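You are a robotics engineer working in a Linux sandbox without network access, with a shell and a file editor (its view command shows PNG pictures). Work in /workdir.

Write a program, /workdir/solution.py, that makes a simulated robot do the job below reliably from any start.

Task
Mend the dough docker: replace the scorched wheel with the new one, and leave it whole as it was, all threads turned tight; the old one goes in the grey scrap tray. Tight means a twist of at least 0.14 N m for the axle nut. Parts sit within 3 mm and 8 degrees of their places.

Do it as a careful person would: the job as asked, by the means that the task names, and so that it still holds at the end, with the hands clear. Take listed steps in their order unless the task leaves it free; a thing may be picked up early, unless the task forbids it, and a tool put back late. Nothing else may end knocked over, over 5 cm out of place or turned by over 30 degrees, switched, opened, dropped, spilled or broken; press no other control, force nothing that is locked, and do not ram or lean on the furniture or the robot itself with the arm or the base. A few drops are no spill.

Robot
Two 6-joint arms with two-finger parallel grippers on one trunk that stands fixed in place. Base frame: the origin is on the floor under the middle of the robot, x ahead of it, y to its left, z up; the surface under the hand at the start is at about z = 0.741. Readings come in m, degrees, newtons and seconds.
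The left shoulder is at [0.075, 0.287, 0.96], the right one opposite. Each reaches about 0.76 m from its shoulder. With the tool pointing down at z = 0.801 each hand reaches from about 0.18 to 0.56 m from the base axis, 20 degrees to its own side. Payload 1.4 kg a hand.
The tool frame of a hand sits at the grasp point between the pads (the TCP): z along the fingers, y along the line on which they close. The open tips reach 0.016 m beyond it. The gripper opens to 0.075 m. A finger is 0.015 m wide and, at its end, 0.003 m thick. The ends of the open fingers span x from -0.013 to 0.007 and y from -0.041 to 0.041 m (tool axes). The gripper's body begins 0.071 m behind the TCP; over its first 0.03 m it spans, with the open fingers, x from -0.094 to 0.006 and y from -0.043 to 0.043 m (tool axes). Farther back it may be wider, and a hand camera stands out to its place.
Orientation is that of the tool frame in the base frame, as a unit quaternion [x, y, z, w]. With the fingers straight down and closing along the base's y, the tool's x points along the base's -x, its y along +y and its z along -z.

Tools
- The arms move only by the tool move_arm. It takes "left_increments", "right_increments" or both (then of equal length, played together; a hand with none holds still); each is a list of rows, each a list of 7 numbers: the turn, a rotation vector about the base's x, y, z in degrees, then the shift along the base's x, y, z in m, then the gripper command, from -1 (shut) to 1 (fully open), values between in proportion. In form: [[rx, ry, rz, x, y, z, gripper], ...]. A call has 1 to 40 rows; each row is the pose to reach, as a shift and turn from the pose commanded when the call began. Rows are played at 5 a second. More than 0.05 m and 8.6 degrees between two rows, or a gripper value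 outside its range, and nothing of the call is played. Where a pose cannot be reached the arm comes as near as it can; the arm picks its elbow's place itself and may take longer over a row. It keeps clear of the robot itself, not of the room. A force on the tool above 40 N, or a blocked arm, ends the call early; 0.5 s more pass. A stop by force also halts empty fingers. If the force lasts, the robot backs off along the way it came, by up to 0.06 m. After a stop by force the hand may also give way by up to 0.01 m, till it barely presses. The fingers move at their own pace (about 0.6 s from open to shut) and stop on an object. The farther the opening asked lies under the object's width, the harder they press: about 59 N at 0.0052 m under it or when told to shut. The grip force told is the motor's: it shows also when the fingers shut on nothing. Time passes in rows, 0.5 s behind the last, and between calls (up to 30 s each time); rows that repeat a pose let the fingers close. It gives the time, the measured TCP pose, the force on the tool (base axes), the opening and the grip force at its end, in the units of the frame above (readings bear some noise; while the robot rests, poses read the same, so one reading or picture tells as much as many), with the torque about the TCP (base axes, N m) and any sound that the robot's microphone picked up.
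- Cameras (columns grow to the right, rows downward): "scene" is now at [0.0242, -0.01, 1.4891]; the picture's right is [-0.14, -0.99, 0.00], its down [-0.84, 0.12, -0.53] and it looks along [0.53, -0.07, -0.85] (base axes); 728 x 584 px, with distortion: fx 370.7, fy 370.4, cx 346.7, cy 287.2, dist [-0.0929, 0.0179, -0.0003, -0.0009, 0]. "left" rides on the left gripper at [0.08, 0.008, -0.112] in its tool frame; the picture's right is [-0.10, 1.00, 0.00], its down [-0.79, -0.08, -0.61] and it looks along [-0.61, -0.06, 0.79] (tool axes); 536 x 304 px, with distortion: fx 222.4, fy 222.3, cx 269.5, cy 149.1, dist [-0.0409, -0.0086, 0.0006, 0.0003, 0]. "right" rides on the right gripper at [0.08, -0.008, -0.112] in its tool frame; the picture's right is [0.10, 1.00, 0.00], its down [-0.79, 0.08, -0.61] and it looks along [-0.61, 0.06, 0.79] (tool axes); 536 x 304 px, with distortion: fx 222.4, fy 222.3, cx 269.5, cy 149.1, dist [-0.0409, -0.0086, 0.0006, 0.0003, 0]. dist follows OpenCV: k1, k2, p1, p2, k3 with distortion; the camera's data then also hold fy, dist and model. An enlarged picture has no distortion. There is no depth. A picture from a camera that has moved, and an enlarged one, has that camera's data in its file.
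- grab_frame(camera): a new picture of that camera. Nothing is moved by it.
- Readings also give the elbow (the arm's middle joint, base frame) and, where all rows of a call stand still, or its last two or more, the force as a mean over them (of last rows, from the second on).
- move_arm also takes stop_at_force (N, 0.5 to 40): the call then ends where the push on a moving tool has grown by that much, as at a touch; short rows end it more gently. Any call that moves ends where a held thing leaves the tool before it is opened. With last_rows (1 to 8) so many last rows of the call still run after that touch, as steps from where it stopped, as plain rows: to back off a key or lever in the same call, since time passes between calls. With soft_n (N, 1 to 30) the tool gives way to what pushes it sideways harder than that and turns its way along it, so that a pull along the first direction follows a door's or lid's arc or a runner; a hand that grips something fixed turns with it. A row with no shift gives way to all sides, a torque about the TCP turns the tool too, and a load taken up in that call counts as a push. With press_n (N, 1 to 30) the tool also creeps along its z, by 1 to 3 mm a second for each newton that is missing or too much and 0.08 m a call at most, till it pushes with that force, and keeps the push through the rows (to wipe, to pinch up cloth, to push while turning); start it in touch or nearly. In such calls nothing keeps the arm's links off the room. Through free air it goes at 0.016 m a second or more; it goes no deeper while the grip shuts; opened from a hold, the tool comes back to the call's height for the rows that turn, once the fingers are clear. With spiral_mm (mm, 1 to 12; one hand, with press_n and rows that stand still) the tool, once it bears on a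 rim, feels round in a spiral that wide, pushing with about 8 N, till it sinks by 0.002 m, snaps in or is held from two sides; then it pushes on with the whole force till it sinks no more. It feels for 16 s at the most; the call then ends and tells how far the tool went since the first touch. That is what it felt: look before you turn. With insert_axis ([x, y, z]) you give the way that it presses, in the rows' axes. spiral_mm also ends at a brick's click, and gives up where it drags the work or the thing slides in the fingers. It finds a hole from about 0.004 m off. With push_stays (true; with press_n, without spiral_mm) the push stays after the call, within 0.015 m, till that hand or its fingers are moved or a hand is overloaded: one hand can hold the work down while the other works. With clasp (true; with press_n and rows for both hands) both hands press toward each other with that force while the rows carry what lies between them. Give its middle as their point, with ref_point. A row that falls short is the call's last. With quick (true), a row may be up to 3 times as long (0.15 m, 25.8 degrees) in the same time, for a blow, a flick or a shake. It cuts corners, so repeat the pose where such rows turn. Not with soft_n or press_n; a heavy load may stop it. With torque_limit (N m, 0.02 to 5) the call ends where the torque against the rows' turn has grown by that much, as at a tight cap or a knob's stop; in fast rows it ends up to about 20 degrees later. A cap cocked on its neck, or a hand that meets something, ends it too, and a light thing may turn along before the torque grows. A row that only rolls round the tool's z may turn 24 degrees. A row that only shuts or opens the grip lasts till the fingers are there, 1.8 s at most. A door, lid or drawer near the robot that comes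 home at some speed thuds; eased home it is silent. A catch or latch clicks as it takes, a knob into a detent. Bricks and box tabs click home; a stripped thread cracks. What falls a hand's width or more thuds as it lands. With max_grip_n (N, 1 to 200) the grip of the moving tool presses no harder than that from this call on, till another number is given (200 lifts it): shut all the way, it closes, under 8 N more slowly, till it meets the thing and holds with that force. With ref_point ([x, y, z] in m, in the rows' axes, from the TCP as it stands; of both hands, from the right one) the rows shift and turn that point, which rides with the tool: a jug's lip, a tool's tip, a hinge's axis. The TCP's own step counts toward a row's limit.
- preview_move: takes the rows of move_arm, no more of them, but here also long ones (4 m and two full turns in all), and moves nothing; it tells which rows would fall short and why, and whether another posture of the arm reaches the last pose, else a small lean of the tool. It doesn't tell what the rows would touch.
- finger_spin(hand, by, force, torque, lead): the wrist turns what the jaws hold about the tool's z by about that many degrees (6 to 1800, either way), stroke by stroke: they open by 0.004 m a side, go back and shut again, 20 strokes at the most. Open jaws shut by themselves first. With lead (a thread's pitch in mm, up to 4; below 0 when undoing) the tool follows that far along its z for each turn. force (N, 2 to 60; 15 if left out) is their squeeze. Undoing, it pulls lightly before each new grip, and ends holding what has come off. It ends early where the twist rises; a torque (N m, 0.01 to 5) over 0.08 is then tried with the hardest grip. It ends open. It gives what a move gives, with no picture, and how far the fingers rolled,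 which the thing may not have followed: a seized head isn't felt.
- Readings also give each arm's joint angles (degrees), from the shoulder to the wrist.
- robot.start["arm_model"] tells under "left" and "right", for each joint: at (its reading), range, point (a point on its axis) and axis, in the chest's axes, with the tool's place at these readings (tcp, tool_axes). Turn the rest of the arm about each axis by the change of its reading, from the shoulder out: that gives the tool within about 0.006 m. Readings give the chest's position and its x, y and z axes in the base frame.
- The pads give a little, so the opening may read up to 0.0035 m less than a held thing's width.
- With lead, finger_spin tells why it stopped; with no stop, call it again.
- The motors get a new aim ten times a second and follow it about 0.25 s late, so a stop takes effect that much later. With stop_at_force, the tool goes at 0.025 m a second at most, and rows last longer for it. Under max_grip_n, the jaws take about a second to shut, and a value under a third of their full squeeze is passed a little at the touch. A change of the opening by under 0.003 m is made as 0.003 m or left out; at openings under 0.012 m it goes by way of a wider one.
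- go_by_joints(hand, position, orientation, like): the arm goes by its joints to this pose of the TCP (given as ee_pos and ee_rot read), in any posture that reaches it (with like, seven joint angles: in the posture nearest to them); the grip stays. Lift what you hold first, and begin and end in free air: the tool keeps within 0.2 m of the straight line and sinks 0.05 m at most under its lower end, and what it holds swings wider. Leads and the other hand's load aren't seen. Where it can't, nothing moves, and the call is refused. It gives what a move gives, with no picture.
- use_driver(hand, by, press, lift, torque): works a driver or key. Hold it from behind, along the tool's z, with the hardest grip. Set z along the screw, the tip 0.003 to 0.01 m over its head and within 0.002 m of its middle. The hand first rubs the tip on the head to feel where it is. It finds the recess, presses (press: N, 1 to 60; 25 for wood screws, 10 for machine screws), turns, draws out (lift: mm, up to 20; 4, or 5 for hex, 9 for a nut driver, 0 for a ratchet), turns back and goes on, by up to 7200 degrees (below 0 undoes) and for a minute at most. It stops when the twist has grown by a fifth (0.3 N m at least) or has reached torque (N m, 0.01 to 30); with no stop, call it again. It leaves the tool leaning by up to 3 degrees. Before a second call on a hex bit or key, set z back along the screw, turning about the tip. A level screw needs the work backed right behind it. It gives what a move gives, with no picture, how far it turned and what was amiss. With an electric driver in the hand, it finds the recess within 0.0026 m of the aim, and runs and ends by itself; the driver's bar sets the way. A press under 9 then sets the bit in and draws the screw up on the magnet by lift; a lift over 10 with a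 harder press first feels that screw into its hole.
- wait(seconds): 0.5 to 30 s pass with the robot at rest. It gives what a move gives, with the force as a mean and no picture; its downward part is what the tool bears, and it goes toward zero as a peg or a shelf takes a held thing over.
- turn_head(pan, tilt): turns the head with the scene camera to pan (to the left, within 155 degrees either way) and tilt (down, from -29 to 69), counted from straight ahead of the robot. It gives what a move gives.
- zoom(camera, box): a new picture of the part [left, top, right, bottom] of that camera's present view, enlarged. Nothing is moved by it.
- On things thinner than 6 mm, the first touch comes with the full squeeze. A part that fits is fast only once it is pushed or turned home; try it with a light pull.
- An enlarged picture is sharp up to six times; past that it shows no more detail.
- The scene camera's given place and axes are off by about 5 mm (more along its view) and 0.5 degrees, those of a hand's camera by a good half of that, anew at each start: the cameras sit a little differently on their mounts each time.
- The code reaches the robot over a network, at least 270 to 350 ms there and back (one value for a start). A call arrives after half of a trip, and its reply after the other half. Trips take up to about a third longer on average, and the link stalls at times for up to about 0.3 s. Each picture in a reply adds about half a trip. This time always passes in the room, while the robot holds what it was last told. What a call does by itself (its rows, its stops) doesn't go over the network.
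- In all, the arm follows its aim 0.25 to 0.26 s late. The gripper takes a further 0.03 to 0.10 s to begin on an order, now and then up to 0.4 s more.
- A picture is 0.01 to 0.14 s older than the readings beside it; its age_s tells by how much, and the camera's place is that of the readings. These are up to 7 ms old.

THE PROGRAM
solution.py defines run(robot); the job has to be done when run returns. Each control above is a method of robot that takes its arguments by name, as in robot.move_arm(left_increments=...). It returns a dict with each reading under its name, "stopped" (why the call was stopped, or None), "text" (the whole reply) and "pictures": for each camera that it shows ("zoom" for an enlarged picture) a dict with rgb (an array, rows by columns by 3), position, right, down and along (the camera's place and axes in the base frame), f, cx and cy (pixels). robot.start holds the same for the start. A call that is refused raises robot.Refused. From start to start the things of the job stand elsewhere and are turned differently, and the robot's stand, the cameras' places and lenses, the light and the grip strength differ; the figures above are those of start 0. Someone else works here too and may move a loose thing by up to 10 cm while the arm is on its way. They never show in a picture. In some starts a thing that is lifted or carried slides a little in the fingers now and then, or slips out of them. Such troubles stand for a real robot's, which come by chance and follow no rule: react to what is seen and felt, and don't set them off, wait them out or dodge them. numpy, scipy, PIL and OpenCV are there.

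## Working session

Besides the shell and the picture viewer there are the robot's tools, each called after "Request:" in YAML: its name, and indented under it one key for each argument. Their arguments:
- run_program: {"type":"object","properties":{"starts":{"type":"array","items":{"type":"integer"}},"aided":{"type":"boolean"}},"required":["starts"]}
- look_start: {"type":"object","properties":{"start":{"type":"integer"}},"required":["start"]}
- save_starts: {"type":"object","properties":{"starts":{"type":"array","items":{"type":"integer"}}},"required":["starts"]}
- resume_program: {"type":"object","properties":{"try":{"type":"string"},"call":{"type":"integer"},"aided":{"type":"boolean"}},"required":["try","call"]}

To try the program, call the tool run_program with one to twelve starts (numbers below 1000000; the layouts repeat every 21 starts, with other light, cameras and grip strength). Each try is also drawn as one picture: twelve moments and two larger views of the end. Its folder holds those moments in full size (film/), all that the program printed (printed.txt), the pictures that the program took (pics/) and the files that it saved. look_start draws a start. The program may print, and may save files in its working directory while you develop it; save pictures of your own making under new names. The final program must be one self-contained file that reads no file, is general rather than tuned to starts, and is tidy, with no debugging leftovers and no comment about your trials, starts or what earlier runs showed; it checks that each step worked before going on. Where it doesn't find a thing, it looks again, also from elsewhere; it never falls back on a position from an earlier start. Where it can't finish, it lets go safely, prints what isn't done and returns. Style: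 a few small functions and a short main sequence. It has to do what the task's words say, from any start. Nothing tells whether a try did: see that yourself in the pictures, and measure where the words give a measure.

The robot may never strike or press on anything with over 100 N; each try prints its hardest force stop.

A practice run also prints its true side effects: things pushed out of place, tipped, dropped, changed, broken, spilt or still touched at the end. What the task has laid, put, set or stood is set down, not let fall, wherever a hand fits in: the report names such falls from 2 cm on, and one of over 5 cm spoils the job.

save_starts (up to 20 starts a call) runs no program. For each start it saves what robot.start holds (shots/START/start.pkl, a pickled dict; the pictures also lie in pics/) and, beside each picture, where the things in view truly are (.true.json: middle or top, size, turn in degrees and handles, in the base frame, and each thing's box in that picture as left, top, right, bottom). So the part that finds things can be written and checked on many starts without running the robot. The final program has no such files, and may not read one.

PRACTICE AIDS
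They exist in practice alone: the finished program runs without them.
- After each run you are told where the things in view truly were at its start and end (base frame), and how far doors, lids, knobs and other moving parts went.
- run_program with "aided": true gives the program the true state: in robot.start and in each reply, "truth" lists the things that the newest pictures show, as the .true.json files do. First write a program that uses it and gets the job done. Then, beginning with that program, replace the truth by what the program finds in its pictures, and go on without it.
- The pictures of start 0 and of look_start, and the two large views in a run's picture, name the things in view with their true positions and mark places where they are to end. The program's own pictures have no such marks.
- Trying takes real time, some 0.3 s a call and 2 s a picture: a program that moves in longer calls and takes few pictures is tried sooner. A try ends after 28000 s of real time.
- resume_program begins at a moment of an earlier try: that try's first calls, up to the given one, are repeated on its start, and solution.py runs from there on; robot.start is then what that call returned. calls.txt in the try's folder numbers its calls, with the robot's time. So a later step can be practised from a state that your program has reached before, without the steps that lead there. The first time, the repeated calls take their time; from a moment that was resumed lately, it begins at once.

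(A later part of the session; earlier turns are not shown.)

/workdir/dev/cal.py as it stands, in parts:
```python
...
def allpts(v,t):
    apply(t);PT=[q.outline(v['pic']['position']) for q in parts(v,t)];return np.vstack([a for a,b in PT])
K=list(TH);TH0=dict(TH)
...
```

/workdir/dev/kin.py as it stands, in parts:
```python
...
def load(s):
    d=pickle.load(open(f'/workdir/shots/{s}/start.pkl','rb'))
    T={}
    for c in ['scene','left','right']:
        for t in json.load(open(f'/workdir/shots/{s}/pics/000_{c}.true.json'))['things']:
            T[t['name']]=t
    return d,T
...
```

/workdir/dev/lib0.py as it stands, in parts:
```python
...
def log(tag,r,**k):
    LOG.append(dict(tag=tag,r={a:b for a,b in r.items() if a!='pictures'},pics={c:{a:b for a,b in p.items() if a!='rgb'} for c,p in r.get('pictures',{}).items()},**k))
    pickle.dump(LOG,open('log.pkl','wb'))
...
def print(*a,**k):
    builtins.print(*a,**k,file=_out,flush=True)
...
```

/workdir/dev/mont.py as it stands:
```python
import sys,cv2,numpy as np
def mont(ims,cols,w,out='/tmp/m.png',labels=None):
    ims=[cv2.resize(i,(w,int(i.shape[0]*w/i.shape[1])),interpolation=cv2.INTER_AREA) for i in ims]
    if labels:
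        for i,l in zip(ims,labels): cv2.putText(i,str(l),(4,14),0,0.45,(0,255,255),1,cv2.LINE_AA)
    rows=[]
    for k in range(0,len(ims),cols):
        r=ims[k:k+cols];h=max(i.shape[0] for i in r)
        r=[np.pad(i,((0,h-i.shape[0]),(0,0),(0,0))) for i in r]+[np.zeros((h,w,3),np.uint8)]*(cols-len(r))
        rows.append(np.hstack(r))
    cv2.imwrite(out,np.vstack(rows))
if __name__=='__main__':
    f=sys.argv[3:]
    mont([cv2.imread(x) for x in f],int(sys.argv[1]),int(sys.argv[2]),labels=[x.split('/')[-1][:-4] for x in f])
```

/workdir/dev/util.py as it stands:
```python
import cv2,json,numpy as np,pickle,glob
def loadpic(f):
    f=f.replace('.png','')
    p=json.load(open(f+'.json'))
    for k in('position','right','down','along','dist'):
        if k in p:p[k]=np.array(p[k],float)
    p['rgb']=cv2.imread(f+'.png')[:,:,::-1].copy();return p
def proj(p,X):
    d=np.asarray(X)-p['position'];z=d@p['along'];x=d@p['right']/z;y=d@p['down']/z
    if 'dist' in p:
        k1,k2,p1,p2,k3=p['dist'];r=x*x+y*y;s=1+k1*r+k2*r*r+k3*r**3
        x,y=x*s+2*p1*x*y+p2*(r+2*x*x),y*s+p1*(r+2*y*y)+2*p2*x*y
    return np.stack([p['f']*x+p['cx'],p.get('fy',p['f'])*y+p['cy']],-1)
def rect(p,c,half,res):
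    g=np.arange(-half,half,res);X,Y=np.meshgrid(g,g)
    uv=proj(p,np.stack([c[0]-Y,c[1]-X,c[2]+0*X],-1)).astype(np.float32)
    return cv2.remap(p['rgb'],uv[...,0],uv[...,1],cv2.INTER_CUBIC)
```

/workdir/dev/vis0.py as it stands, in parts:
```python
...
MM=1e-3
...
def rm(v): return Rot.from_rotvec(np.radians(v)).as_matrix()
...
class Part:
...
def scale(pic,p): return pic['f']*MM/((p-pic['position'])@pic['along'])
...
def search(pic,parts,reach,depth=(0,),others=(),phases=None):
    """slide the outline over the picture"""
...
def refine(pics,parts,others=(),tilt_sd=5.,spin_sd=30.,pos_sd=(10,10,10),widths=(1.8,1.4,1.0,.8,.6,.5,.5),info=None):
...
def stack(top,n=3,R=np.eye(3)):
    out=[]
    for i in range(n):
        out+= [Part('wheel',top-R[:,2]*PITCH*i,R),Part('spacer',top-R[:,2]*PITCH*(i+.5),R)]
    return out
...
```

View /tmp/m.png

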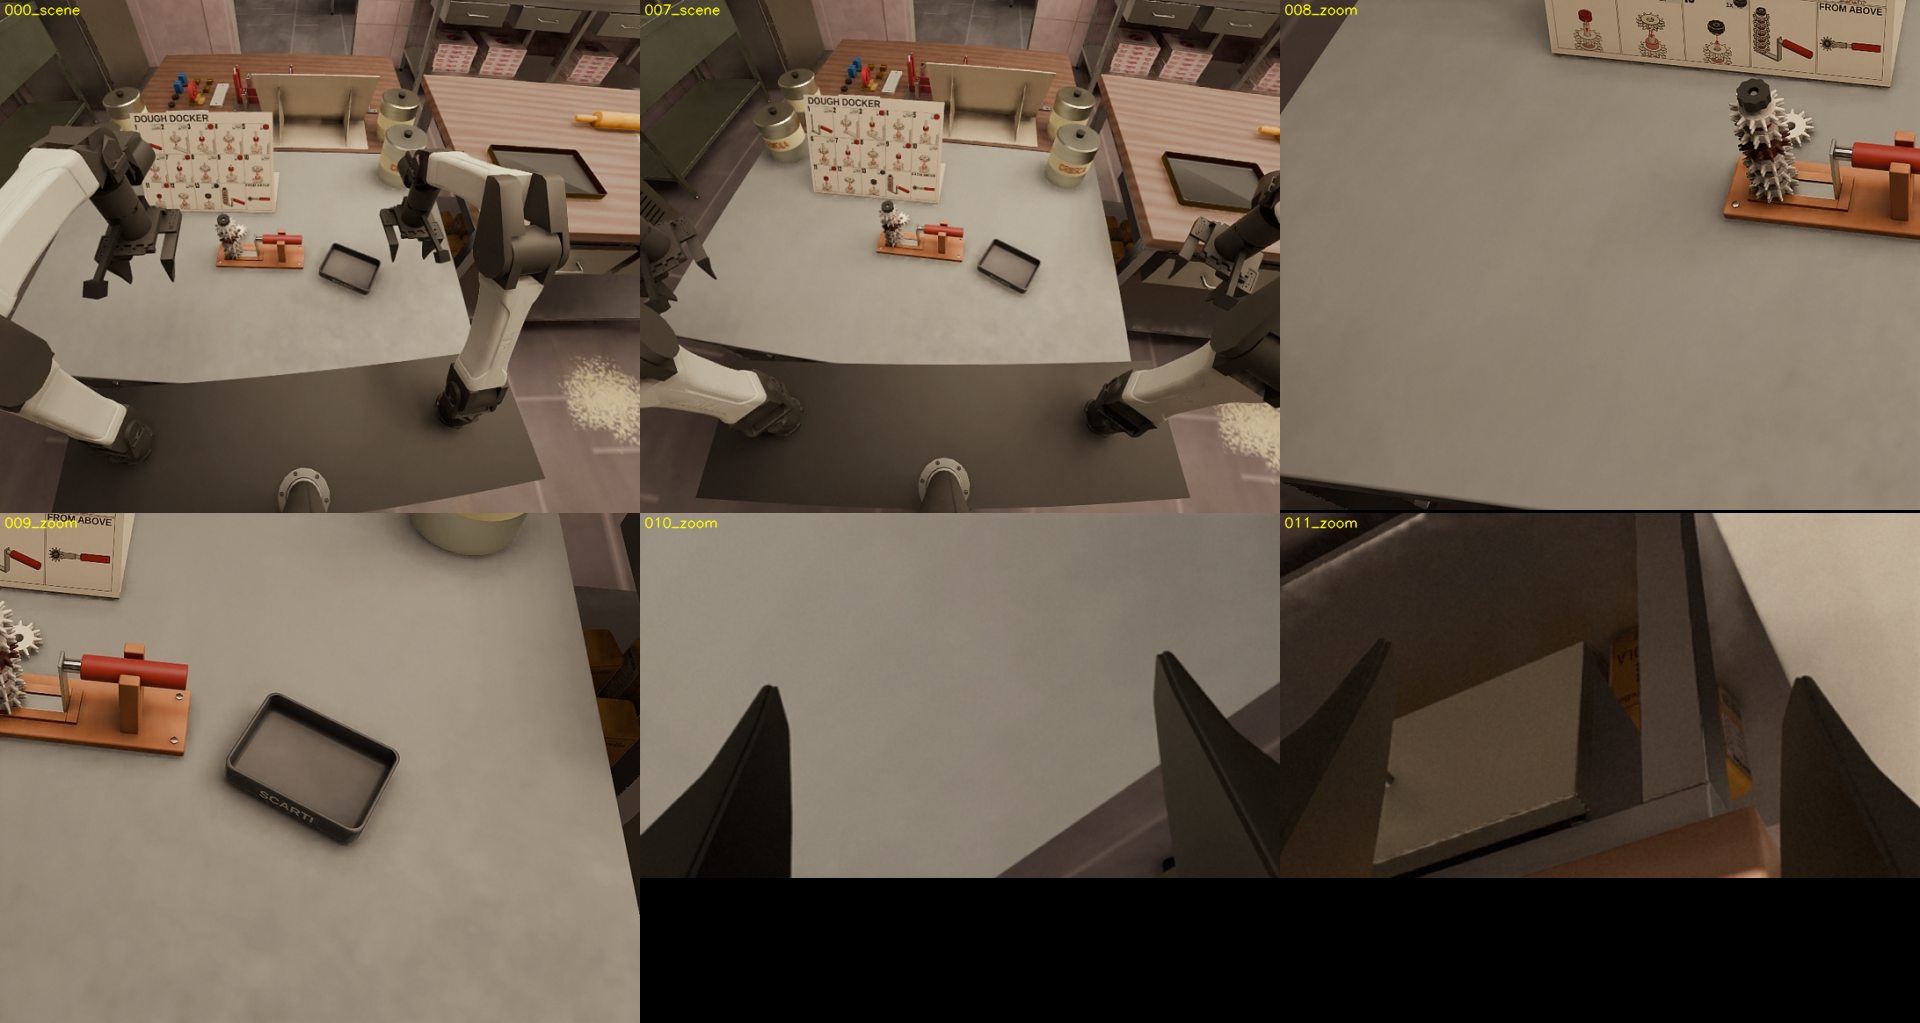

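```bash
cd /workdir/dev; cat > sv.py <<'E'
import glob,pickle,numpy as np,cv2
from util import *
def surveys():
    out={}
    for d in glob.glob('../runs/009_start*')+glob.glob('../runs/010_start*'):
        s=int(d.split('start')[-1]);z=sorted(glob.glob(d+'/pics/*zoom.png'))
        T={}
        import json
        for c in['scene','left','right']:
            for t in json.load(open(f'/workdir/shots/{s}/pics/000_{c}.true.json'))['things']:T[t['name']]=t
        out[s]=dict(pics=[loadpic(f) for f in z[:2]],T=T,full=loadpic(sorted(glob.glob(d+'/pics/*scene.png'))[-1]),dir=d)
    return dict(sorted(out.items()))
if __name__=='__main__':
    from mont import mont
    ims=[];S=surveys()
    for s,v in S.items():
        z=v['T']['new wheel']['foot_top_z'][0]
        X,Y=np.meshgrid(np.arange(.85,.15,-.002),np.arange(.6,-.5,-.002),indexing='ij');P=np.dstack([X,Y,0*X+z])
        im=np.zeros(X.shape+(3,),np.uint8)
        for p in [v['full']]+v['pics']:
            uv=proj(p,P).astype(np.float32);h,w=p['rgb'].shape[:2];ok=(uv[...,0]>0)&(uv[...,0]<w-1)&(uv[...,1]>0)&(uv[...,1]<h-1)
            im[ok]=cv2.remap(p['rgb'],uv[...,0],uv[...,1],cv2.INTER_LINEAR)[ok]
        ims.append(im[:,:,::-1].copy())
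    mont(ims,5,400,labels=list(S))
E
rm /tmp/m.png; python3 sv.py
```

```text
(no output)
```

View /tmp/m.png

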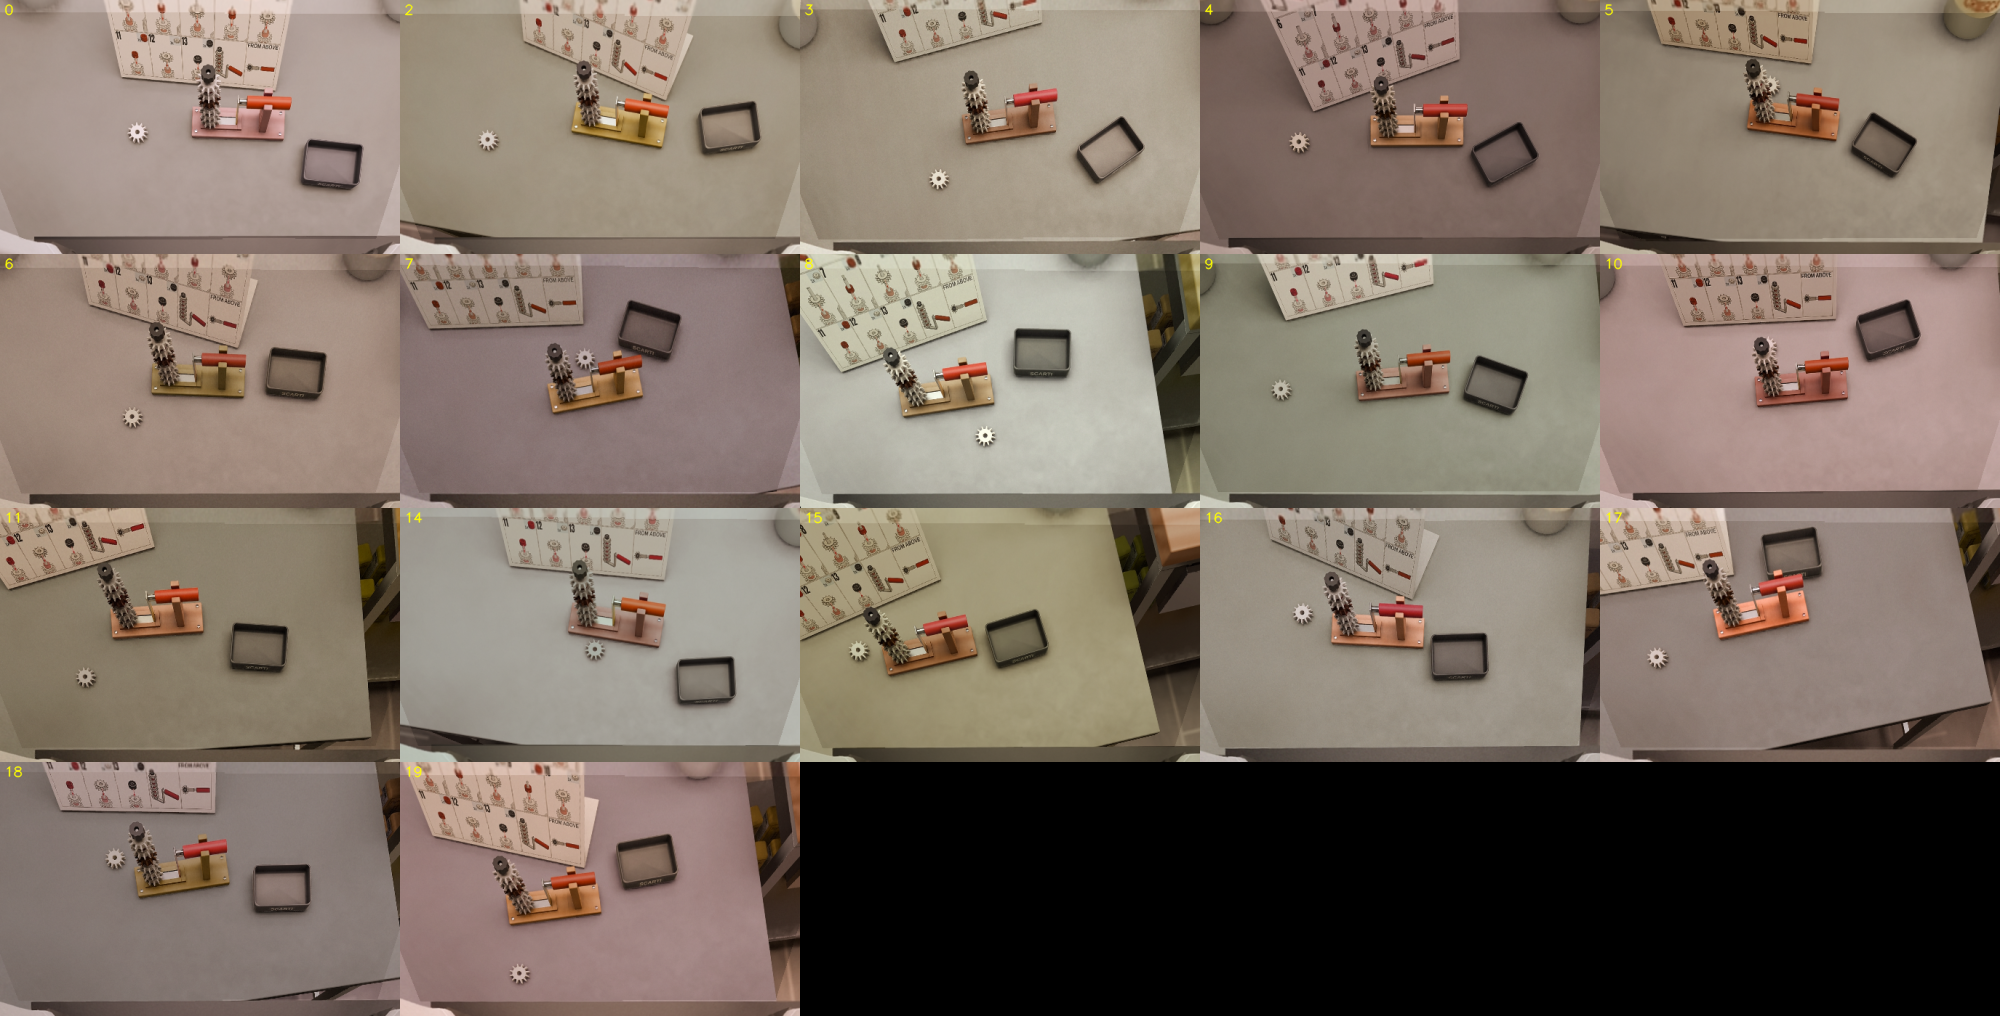

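```bash
cd /workdir/dev; cat > t4.py <<'E'
from vis0 import *
from sv import surveys
from util import loadpic
from mont import mont
S=surveys()
def boxe(u0,u1,v0,v1,h0,h1):
    c=[(u0,v0),(u1,v0),(u1,v1),(u0,v1)];E=[]
    for a,b in zip(c,c[1:]+c[:1]):E+=[((*a,h0),(*b,h0)),((*a,h1),(*b,h1)),((*a,h0),(*a,h1))]
    return E
JIG=boxe(-40,205,-42.5,42.5,0,12)+boxe(75,79,-13,13,12,105)+boxe(127,147,14,26,12,105)+boxe(127,147,-26,-14,12,105)
def over(pic,o,R,E,c,half,z=3,cyl=None):
    k=scale(pic,c);uv=proj(pic,c);x0,y0=(uv-np.array([half*k,half*k*.7])).clip(0).astype(int)
    im=pic['rgb'][y0:y0+int(1.4*half*k),x0:x0+int(2*half*k),::-1];z=900/im.shape[1];im=cv2.resize(im,None,fx=z,fy=z,interpolation=cv2.INTER_CUBIC)
    for a,b in E:
        q=((proj(pic,o+np.array([a,b])*MM@R.T)-[x0,y0]+.5)*z-.5)
        cv2.line(im,tuple(q[0].round().astype(int)),tuple(q[1].round().astype(int)),(0,255,0),1,cv2.LINE_AA)
    return im
ims=[]
def circ(u,r,h):
    a=np.linspace(0,2*np.pi,25);P=[(u,r*np.cos(t),h+r*np.sin(t)) for t in a];return list(zip(P,P[1:]))
for s,i in((11,0),(15,0)):
    v=S[s];pic=v['pics'][i];n=np.array(v['T']['axle nut']['centre']);zt=v['T']['new wheel']['foot_top_z'][0];R=rm([0,0,v['T']['docker frame']['yaw']])
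    top=np.r_[n[:2],zt+.145];sc,q=search(pic,stack(top,6,R)+[Part('nut',n,R)],.02,phases=[0]);fit,q=refine(pic,q,tilt_sd=.3,pos_sd=(10,10,.5));print(sc,fit,q[0].p-top)
    o=q[0].p-[0,0,.145];ims.append(over(pic,o,R,JIG+circ(95,12.5,92)+circ(195,12.5,92),o+R@[.08,0,.06],160))
pic=loadpic('../runs/008_start1/pics/359_zoom');R=rm([0,0,-103])
for s in(11,3):
    v=S[s];t=v['T']['scrap tray'];pic=v['pics'][1];o=np.array(t['centre'])-[0,0,.015]
    ims.append(over(pic,o,rm([0,0,t['yaw']]),boxe(-75,75,-55,55,0,30),o,110))
mont(ims,2,900)
E
rm /tmp/m.png; python3 t4.py
```

```text
0.4493870139122009 0.6037628278221209 [-0.00460654 -0.00350816 -0.00270983]
0.46260279417037964 0.6003510825043885 [0.00114843 0.00223337 0.00068736]
```

View /tmp/m.png

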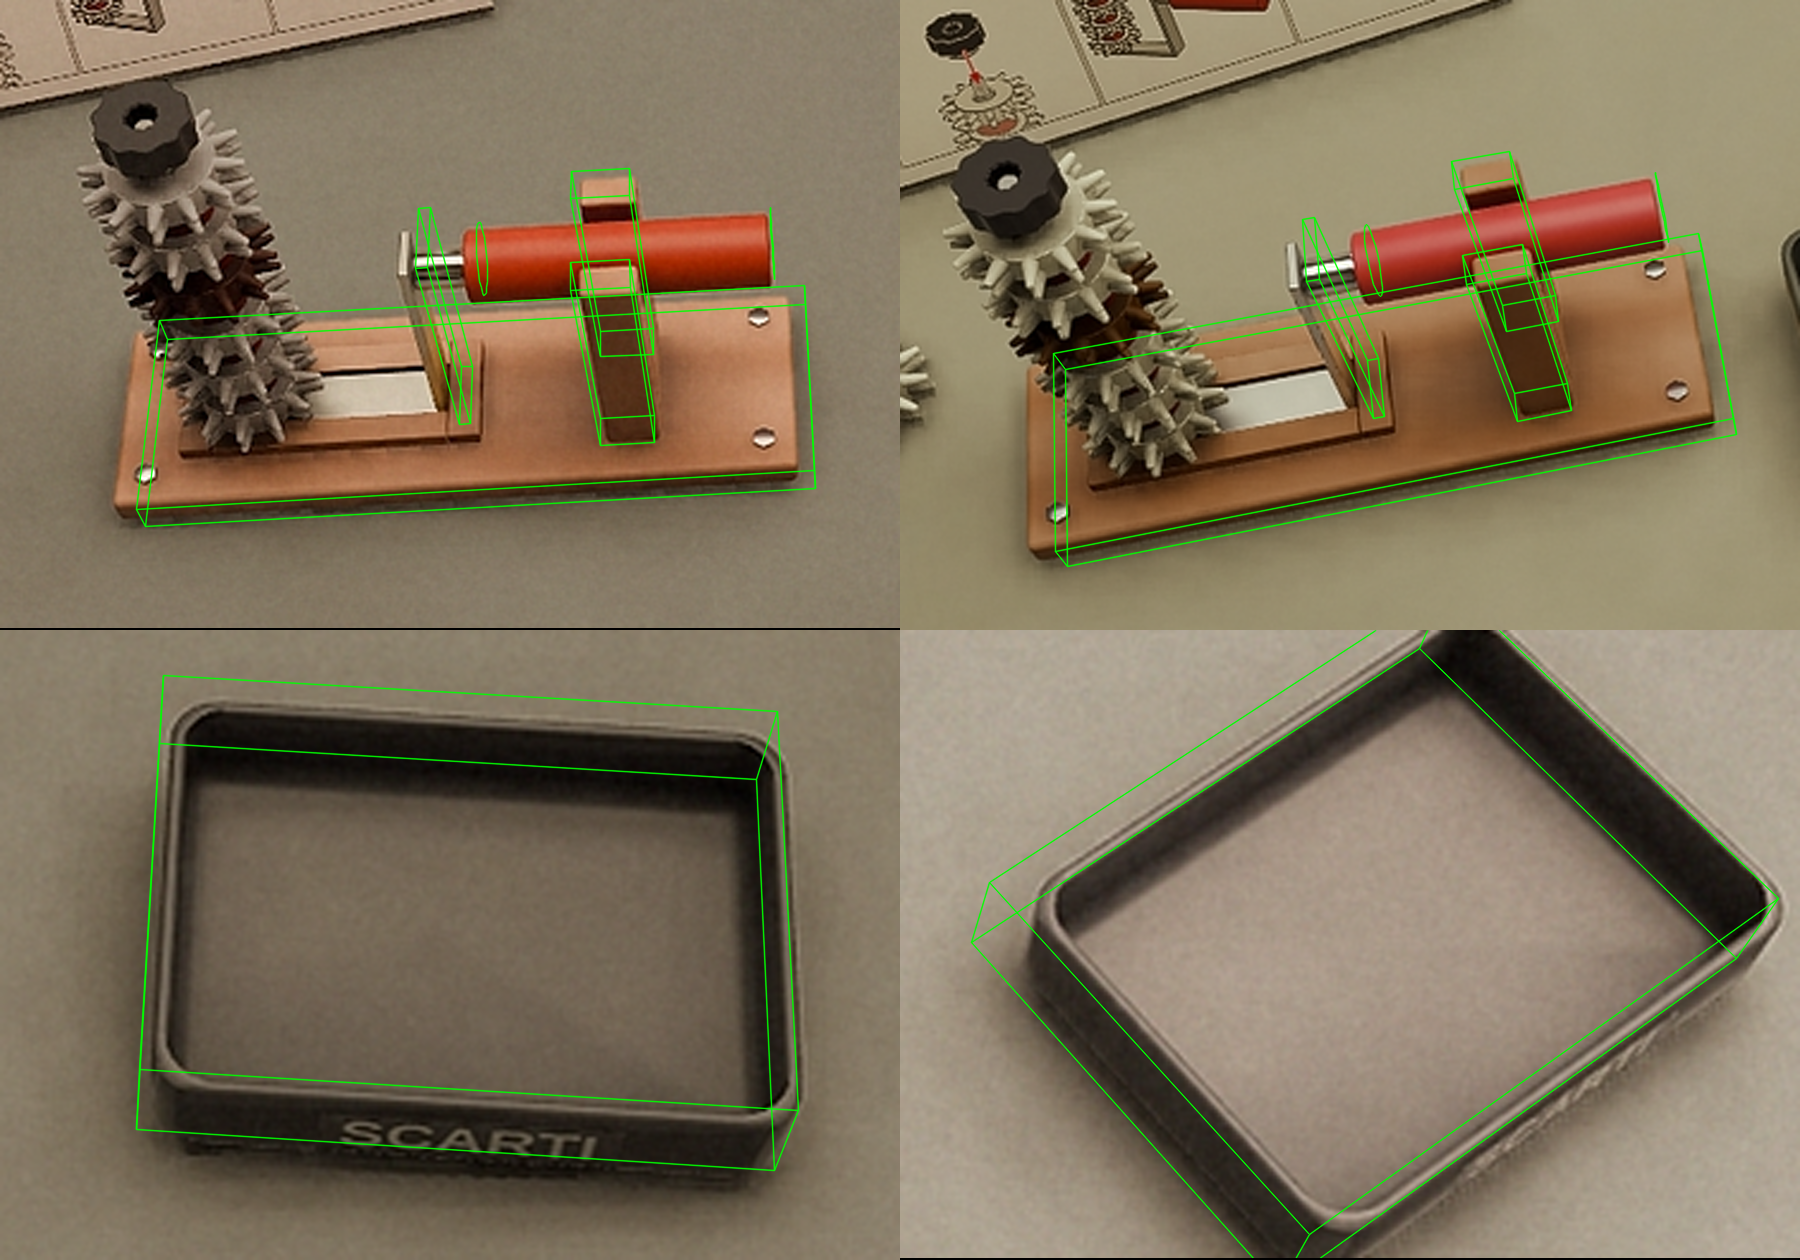

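```bash
mkdir -p /workdir/dev/src; cd /workdir/dev/src; cat > a_vision.py <<'E'
"""Mend the dough docker: strip its axle down to the scorched wheel, put that in the scrap tray,
build the stack up again on the new wheel and tighten the nut.

Things are found by fitting their outlines to the edges in pictures: roughly with the scene
camera, then closely with a hand camera just before they are touched.
"""
from collections import namedtuple

import cv2
import numpy as np
from scipy.spatial.transform import Rotation

MM = 1e-3
UP = np.array([0., 0., 1.])
EYE = np.eye(3)
norm = np.linalg.norm


class Snag(Exception):
    """A step did not work out."""


# ---------------------------------------------------------------- geometry

def unit(v):
    return v / norm(v, axis=-1, keepdims=True)


def turn(vector):
    """Rotation matrix of a rotation vector in degrees."""
    return Rotation.from_rotvec(np.radians(vector)).as_matrix()


def turn_vector(R):
    return np.degrees(Rotation.from_matrix(R).as_rotvec())


def righting(axis):
    """The shortest turn that sets an axis upright."""
    return Rotation.align_vectors([UP], [axis])[0].as_matrix()


def bearing(v):
    return np.degrees(np.arctan2(v[1], v[0]))


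def wrap(angle, period):
    return (angle + period / 2) % period - period / 2


def at_height(p, z):
    return np.array([p[0], p[1], z])


def grid(xs, ys, z):
    x, y = np.meshgrid(xs, ys, indexing='ij')
    return np.dstack([x, y, np.full(x.shape, z)])


# ---------------------------------------------------------------- shapes, in mm about each thing's origin

def rectangle(x0, x1, y, z, corner):
    return [line for side in (-y, y) for line in [[(x0 + corner, side, z), (x1 - corner, side, z)]]] + \
           [[(x, corner - y, z), (x, y - corner, z)] for x in (x0, x1)]


# size: radius of a ball that holds it; fold: its symmetry about z; tubes: solid (inner r, outer r, z, z);
# rings: edges (r, z, depth of lobes); cones: (end, end, r, r); lines: straight edges.
Shape = namedtuple('Shape', 'size fold tubes rings cones lines', defaults=((), (), (), ()))
SPIKES = [((18 * np.cos(a), 18 * np.sin(a), z), (26.8 * np.cos(a), 26.8 * np.sin(a), z), 2.6, 1.2)
          for a in np.arange(12) * np.pi / 6 for z in (-3, 3)]
SHAPES = {
    'wheel': Shape(28, 12, [(6, 17.8, -6, 6)], [(17.66, 6, 0), (17.66, -6, 0), (7, 6, 0), (6, 5, 0)],
                   [((0, 0, -6), (0, 0, 6), 17.8, 17.8)] + SPIKES),
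    'spacer': Shape(14, 0, [(6, 12.3, -6, 6)], [(12.16, 6, 0), (12.16, -6, 0), (7, 6, 0), (6, 5, 0)],
                    [((0, 0, -6), (0, 0, 6), 12.3, 12.3)]),
    'nut': Shape(18, 10, [(4.5, 14.5, -2.8, 9), (4.5, 8, -8.4, -2.8)],
                 [(5.4, 9, 0), (14.96, 9, .64), (14.96, -2.8, .64), (8, -8.4, 0)],
                 [((0, 0, -2.8), (0, 0, 9), 15.44, 15.44), ((0, 0, -8.4), (0, 0, -2.8), 8, 8)]),
    'axle': Shape(90, 12, [(-1, 5.3, -150, -13.7), (-1, 3.9, -13.7, 0)], [(3.07, 0, 0), (5.14, -13.7, 0)],
                  [((0, 0, -150), (0, 0, -15), 5.34, 5.34), ((0, 0, -13), (0, 0, -1.5), 3.9, 3.9)]),
    'finger': Shape(45, 0, lines=[[(-21, 0, -4), (-16.9, 0, 3.8), (-5.6, 0, 16), (6, 0, 16), (6, 2.7, 16),
                                   (5.7, 7.3, -9)]]),
    'tray': Shape(95, 2, lines=rectangle(-75, 75, 55, 30, 10) + rectangle(-71.5, 71.5, 51.5, 30, 8)),
    'jig': Shape(200, 1, cones=[((92, 0, 91), (194, 0, 91), 12.3, 12.3)], lines=rectangle(-48, 199, 39, 11, 4)),
}


def inside(kind, x, y, z):
    """Which of the points lie within a shape."""
    if kind == 'finger':
        back = 16 - z
        return ((y > .3) & (y < 2.4 + .18 * back + .5 * np.maximum(back - 26, 0)) & (back > .3)
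                & (x < 5.7) & (x > -5.3 - np.minimum(.92 * back, 4.6 + .55 * back)))
    r = np.hypot(x, y)
    hit = np.zeros(r.shape, bool)
    for inner, outer, low, high in SHAPES[kind].tubes:
        hit |= (r > inner + .2) & (r < outer - .3) & (z > low + .2) & (z < high - .2)
    if kind == 'wheel':
        a = wrap(np.arctan2(y, x), np.pi / 6)
        out = r * np.cos(a)
        hit |= (out > 17) & (out < 26.6) & (np.hypot(r * np.sin(a), abs(z) - 3) < 2.35 - .16 * (out - 18))
    return hit


def line_points(a, b, spacing):
    count = max(2, int(norm(b - a) / spacing))
    return a + (np.arange(count)[:, None] + .5) / count * (b - a), np.tile(b - a, (count, 1))


def ring_points(r, z, lobes):
    a = np.linspace(0, 2 * np.pi, int(r * 5), endpoint=False)[:, None]
    out, round_ = np.hstack([np.cos(a), np.sin(a), 0 * a]), np.hstack([-np.sin(a), np.cos(a), 0 * a])
    radius = r + lobes * np.cos(10 * a)
    return out * radius + z * UP, round_ * radius - out * 10 * lobes * np.sin(10 * a)


def cone_points(a, b, ra, rb, eye):
    """The two flanks of a cone as seen from the eye."""
    a, b = np.array(a, float), np.array(b, float)
    axis = unit(b - a)
    along = (eye - a) @ axis
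    across = eye - a - along * axis
    c = (ra + along * (rb - ra) / norm(b - a)) / norm(across)
    if abs(c) > .9:
        return []
    front, side = c * unit(across), np.sqrt(1 - c * c) * np.cross(axis, unit(across))
    return [line_points(a + ra * u, b + rb * u, 1.3) for u in (front - side, front + side)]


class Thing(namedtuple('Thing', 'kind p R', defaults=(EYE,))):
    """A shape at position p with axes R."""

    def moved(self, shift=0, by=EYE, about=0):
        return Thing(self.kind, about + by @ (self.p - about) + shift, by @ self.R)

    def outline(self, eye):
        """Points on its edges and their directions."""
        shape = SHAPES[self.kind]
        pieces = [ring_points(*ring) for ring in shape.rings]
        for cone in shape.cones:
            pieces += cone_points(*cone, (eye - self.p) @ self.R / MM)
        for line in map(np.array, shape.lines):
            pieces += [line_points(a, b, shape.size / 70) for a, b in zip(line, line[1:])]
        points, directions = map(np.vstack, zip(*pieces))
        return self.p + points * MM @ self.R.T, unit(directions) @ self.R.T

    def hides(self, points, eye):
        """Which of the points it hides from the eye."""
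        size = SHAPES[self.kind].size
        start, ray = (points - self.p) @ self.R / MM, unit(eye - points) @ self.R
        nearest = -(start * ray).sum(1)
        hit = (norm(start + nearest[:, None] * ray, axis=1) < size) & (nearest > -size)
        t = np.linspace(np.maximum(.7, nearest[hit] - size), np.maximum(1., nearest[hit] + size), 44)
        hit[hit] = inside(self.kind, *np.moveaxis(start[hit] + t[..., None] * ray[hit], -1, 0)).any(0)
        return hit


# ---------------------------------------------------------------- fitting shapes to pictures

def project(pic, points):
    d = points - pic['position']
    depth = np.maximum(d @ pic['along'], 1e-3)
    return np.stack([pic['f'] * (d @ pic['right']) / depth + pic['cx'],
                     pic['f'] * (d @ pic['down']) / depth + pic['cy']], -1)


def in_view(pic, points, margin=3):
    uv = project(pic, points)
    return ((uv > margin) & (uv < np.array(pic['rgb'].shape[1::-1]) - 1 - margin)).all(-1)


def pixels_per_mm(pic, p):
    return pic['f'] * MM / ((p - pic['position']) @ pic['along'])


def zoom_box(pic, points):
    """The part of a camera's view that holds the points."""
    uv, size = project(pic, points), np.array(pic['rgb'].shape[1::-1])
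    low = np.clip(uv.min(0), 0, size - 40)
    return [int(v) for v in (*low, *np.clip(uv.max(0), low + 40, size))]


def sample(image, uv):
    uv = uv.astype(np.float32)
    return cv2.remap(image, uv[..., 0], uv[..., 1], cv2.INTER_LINEAR)


def edges(pic, blur):
    """Squared colour gradient at each pixel: its doubled direction (two values) and its strength."""
    blur = round(max(.8, blur), 1)
    if ('edges', blur) not in pic:
        image = cv2.GaussianBlur(np.sqrt(pic['rgb'].astype(np.float32) + 4), (0, 0), blur)
        gx, gy = (cv2.Sobel(image, -1, dx, 1 - dx) * (blur / 8) for dx in (1, 0))
        xx, yy, xy = (gx * gx).sum(2), (gy * gy).sum(2), (gx * gy).sum(2)
        pic['edges', blur] = np.dstack([xx - yy, 2 * xy, xx + yy])
    return pic['edges', blur]


def visible_outline(pic, things, others=()):
    points, directions = map(np.vstack, zip(*(thing.outline(pic['position']) for thing in things)))
    shown = in_view(pic, points)
    for thing in (*things, *others):
        shown[shown] = ~thing.hides(points[shown], pic['position'])
    return points[shown], directions[shown]


def normals(pic, points, directions):
    """Pixels of outline points, the outline's normals there, and these with their angle doubled."""
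    uv = project(pic, points)
    ny, nx = (unit(project(pic, points + 1e-4 * directions) - uv) * [1, -1]).T
    return uv, np.c_[nx, ny], np.c_[nx * nx - ny * ny, 2 * nx * ny]


def search(pic, things, reach, depths=(0,), phases=(0,), others=(), coarse=.6):
    """Slide the things' outline over the picture; the best agreement (up to 1) and where it is."""
    middle = things[0].p
    view, scale = unit(middle - pic['position']), pixels_per_mm(pic, middle)
    step = round(max(1, scale * coarse), 1)
    if ('slide', step) not in pic:
        field = edges(pic, scale * coarse * .75)
        field = field[..., :2] / (field[..., 2:] + np.float32(.12 ** 2))
        pic['slide', step] = cv2.resize(field, None, fx=1 / step, fy=1 / step, interpolation=cv2.INTER_AREA)
    n = int(reach / MM * scale / step)
    field = np.pad(pic['slide', step], ((n, n + 2), (n, n + 2), (0, 0)))
    best = 0, things
    for phase in phases:
        turned = [thing.moved(0, turn(things[0].R[:, 2] * phase), middle) for thing in things]
        points, directions = visible_outline(pic, turned, others)
        for depth in depths:
            shown = in_view(pic, points + view * depth)
            if shown.sum() < 40:
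                continue
            uv, _, doubled = normals(pic, points[shown] + view * depth, directions[shown])
            cells = np.round((uv + .5) / step - .5).astype(int)
            (left, top), (right, bottom) = cells.min(0), cells.max(0) + 1
            template = np.zeros((bottom - top, right - left, 2), np.float32)
            np.add.at(template, (cells[:, 1] - top, cells[:, 0] - left), doubled / len(points))
            scores = cv2.matchTemplate(field[top:bottom + 2 * n, left:right + 2 * n], template, cv2.TM_CCORR)
            _, score, _, (i, j) = cv2.minMaxLoc(scores)
            if score > best[0]:
                slide = ((i - n) * pic['right'] + (j - n) * pic['down']) * step
                shift = view * depth + slide * MM / pixels_per_mm(pic, middle + view * depth)
                best = score, [thing.moved(shift) for thing in turned]
    return best


def nearest_edges(pic, uv, normal, doubled, width):
    """How far along each normal the nearest edge lies (pixels), and how sure that is."""
    offsets = np.arange(-max(2, width), max(2, width) + .01, .5)
    field = sample(edges(pic, width * .3), uv[:, None] + normal[:, None] * offsets[:, None])
    strength = np.sqrt(np.maximum((field[..., :2] * doubled[:, None]).sum(2), 0))
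    before, here, after = strength[:, :-2], strength[:, 1:-1], strength[:, 2:]
    sure = ((here >= before) & (here > after)) * here / (here + .15) * np.exp(-(offsets[1:-1] / offsets[0]) ** 2)
    exact = offsets[1:-1] + .25 * ((before - after) / np.minimum(before - 2 * here + after, -1e-9)).clip(-1, 1)
    best = np.arange(len(uv)), sure.argmax(1)
    return exact[best], sure[best]


def refine(pic, things, others=(), doubt=(10, 10, 10, 4, 4, 30)):
    """Snap the outline to the edges, within the doubt (mm, degrees); the share that fits, and the things."""
    first, prior = things[0], np.diag(1 / np.array(doubt, float) ** 2)
    for width in (1.8, 1.4, 1., .8, .6, .5):
        _, middle, axes = things[0]
        points, directions = visible_outline(pic, things, others)
        if len(points) < 20:
            return 0, things
        width *= pixels_per_mm(pic, middle)
        uv, normal, doubled = normals(pic, points, directions)
        offset, sure = nearest_edges(pic, uv, normal, doubled, width)
        moves = [*(EYE * MM), *(np.radians(np.cross(axis, points - middle)) for axis in axes.T)]
        J = np.stack([((project(pic, points + move / 100) - uv) * normal).sum(1) * 100 for move in moves], 1)
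        gone = np.r_[(middle - first.p) / MM, turn_vector(axes @ first.R.T) @ axes]
        noise, x = max(.5, .22 * width), np.zeros(6)
        for _ in range(4):
            weight = sure / (1 + ((offset - J @ x) / noise) ** 2) ** 2 / (2 * noise) ** 2
            x = np.linalg.solve(prior + J.T @ (J * weight[:, None]), J.T @ (weight * offset) - prior @ gone)
        things = [thing.moved(x[:3] * MM, turn(axes @ x[3:]), middle) for thing in things]
    return np.mean((sure > .25) & (abs(offset - J @ x) < max(.8, 1.5 * noise))), things


def phases_of(kind):
    """Turns about its axis at which to try a shape."""
    fold = SHAPES[kind].fold
    return np.arange(0, 360 / fold, 6) if fold else (0,)


def colour(pic, thing, radius, z, others=()):
    """Log of the median colour on a circle (mm) about the thing's axis, taken at the spikes' angles."""
    a = np.arange(12) * np.pi / 6
    points = thing.p + np.vstack([np.c_[r * np.cos(a), r * np.sin(a), 0 * a + z]
                                  for r in (radius - 1, radius, radius + 1)]) * MM @ thing.R.T
    for other in others:
        points = points[~other.hides(points, pic['position'])]
    points = points[in_view(pic, points)]
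    if not len(points):
        return np.full(3, np.nan)
    return np.log(np.median(sample(pic['rgb'], project(pic, points)[None])[0], 0) + 4.)


def sweep(pic, kind, z, others=()):
    """Everything at height z that looks like the shape: (agreement, thing), the best first."""
    large = kind == 'tray'
    spacing, coarse = (.12, 1.6) if large else (.06, .6)
    found = []
    for seed in grid(np.arange(.2, .81, spacing), np.arange(-.48, .55, spacing), z).reshape(-1, 3):
        if in_view(pic, seed):
            thing, score = Thing(kind, seed), 1
            for reach, least in ((spacing * .6, .2), (.008, .25)):
                score, (thing,) = search(pic, [thing], reach, phases=phases_of(kind), coarse=coarse,
                                         others=others if reach < .01 else ())
                ray = thing.p - pic['position']
                thing = Thing(kind, thing.p + ray * (z - thing.p[2]) / ray[2])
                if score < least:
                    break
            else:
                found.append((score, thing))
    return sorted(found, key=lambda entry: -entry[0])
E
cd ..; cat > t5.py <<'E'
import sys,time;sys.path.insert(0,'src')
from a_vision import *
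from sv import surveys
np.set_printoptions(precision=2,suppress=True,linewidth=200)
S=surveys()
for s,v in S.items():
    if len(sys.argv)>1 and str(s) not in sys.argv[1:]:continue
    T=v['T'];line=f'{s}'
    for kind,z,name in(('nut',.741+.163,'axle nut'),('wheel',.747,'new wheel'),('tray',.741,'scrap tray')):
        t=time.time();F=sorted([f for p in v['pics'] for f in sweep(p,kind,z)],key=lambda e:-e[0])
        c=np.array((T.get(name) or T['grey scrap tray']).get('centre') or T['grey scrap tray']['top'])
        good=[f[0] for f in F if norm((f[1].p-c)[:2])<.025];bad=[f[0] for f in F if norm((f[1].p-c)[:2])>=.025]
        line+=f' | {kind} {time.time()-t:.1f}s good {max(good,default=0):.2f} bad {np.array(bad[:3])}'
    print(line,flush=True)
E
python3 t5.py 0 5 17
```

```text
Traceback (most recent call last):
  File "/workdir/dev/t5.py", line 10, in <module>
    t=time.time();F=sorted([f for p in v['pics'] for f in sweep(p,kind,z)],key=lambda e:-e[0])
                                                          ~~~~~^^^^^^^^^^
  File "/workdir/dev/src/a_vision.py", line 310, in sweep
    score, (thing,) = search(pic, [thing], reach, phases=phases_of(kind), coarse=coarse,
                      ~~~~~~^^^^^^^^^^^^^^^^^^^^^^^^^^^^^^^^^^^^^^^^^^^^^^^^^^^^^^^^^^^^
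  File "/workdir/dev/src/a_vision.py", line 239, in search
    scores = cv2.matchTemplate(field[top:bottom + 2 * n, left:right + 2 * n], template, cv2.TM_CCORR)
cv2.error: OpenCV(4.12.0) /io/opencv/modules/imgproc/src/templmatch.cpp:1168: error: (-215:Assertion failed) (depth == CV_8U || depth == CV_32F) && type == _templ.type() && _img.dims() <= 2 in function 'matchTemplate'
```

```bash
cd /workdir/dev; sed -i 's/blur = round(max(.8, blur), 1)/blur = round(max(.8, float(blur)), 1)/' src/a_vision.py; python3 t5.py
```

```text
0 | nut 2.8s good 0.85 bad [0.56 0.39 0.38] | wheel 10.1s good 0.66 bad [0.3  0.3  0.29] | tray 13.0s good 0.93 bad [0.94 0.94 0.93]
2 | nut 3.6s good 0.83 bad [0.45 0.38 0.38] | wheel 8.1s good 0.63 bad [0.35 0.33 0.33] | tray 11.2s good 0.85 bad [0.93 0.89 0.88]
3 | nut 3.0s good 0.80 bad [0.42 0.41 0.41] | wheel 7.1s good 0.61 bad [0.36 0.33 0.33] | tray 10.3s good 0.92 bad [0.84 0.83 0.83]
4 | nut 5.4s good 0.83 bad [0.42 0.39 0.39] | wheel 9.5s good 0.67 bad [0.31 0.31 0.31] | tray 9.4s good 0.91 bad [0.88 0.87 0.82]
5 | nut 3.0s good 0.82 bad [0.53 0.43 0.42] | wheel 6.8s good 0.40 bad [0.3  0.29 0.25] | tray 10.8s good 0.89 bad [0.95 0.9  0.89]
6 | nut 2.9s good 0.75 bad [0.58 0.42 0.42] | wheel 6.7s good 0.60 bad [0.34 0.26 0.26] | tray 9.2s good 0.93 bad [0.72 0.71 0.62]
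7 | nut 3.3s good 0.84 bad [0.59 0.45 0.44] | wheel 7.1s good 0.52 bad [0.35 0.25 0.25] | tray 9.4s good 0.91 bad [0.87 0.87 0.86]
8 | nut 4.1s good 0.80 bad [0.55 0.41 0.4 ] | wheel 8.0s good 0.61 bad [0.3  0.3  0.26] | tray 9.9s good 0.93 bad [0.84 0.81 0.76]
9 | nut 3.2s good 0.81 bad [0.45 0.44 0.37] | wheel 7.7s good 0.62 bad [0.3  0.3  0.29] | tray 9.8s good 0.90 bad [0.91 0.9  0.87]
10 | nut 3.0s good 0.85 bad [0.66 0.43 0.43] | wheel 6.9s good 0.35 bad [0.28 0.28 0.28] | tray 10.0s good 0.92 bad [0.94 0.92 0.87]
11 | nut 3.5s good 0.76 bad [0.39 0.36 0.35] | wheel 7.6s good 0.65 bad [0.29 0.29 0.29] | tray 9.1s good 0.89 bad [0.87 0.87 0.85]
14 | nut 3.0s good 0.83 bad [0.4  0.38 0.38] | wheel 7.5s good 0.60 bad [0.37 0.34 0.34] | tray 9.9s good 0.88 bad [0.97 0.93 0.85]
15 | nut 4.1s good 0.79 bad [0.39 0.36 0.36] | wheel 9.0s good 0.64 bad [0.29 0.28 0.28] | tray 11.4s good 0.93 bad [0.82 0.82 0.81]
16 | nut 3.0s good 0.83 bad [0.36 0.36 0.35] | wheel 8.5s good 0.61 bad [0.3  0.28 0.28] | tray 13.1s good 0.92 bad [0.89 0.73 0.67]
17 | nut 4.1s good 0.83 bad [0.61 0.36 0.35] | wheel 11.8s good 0.64 bad [0.36 0.33 0.26] | tray 12.2s good 0.86 bad [0.99 0.96 0.89]
18 | nut 2.9s good 0.80 bad [0.55 0.36 0.35] | wheel 6.7s good 0.53 bad [0.33 0.32] | tray 9.2s good 0.91 bad [0.92 0.92 0.73]
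19 | nut 3.1s good 0.85 bad [0.54 0.47 0.41] | wheel 7.2s good 0.70 bad [0.31 0.31] | tray 10.5s good 0.92 bad [0.87 0.8  0.75]
```

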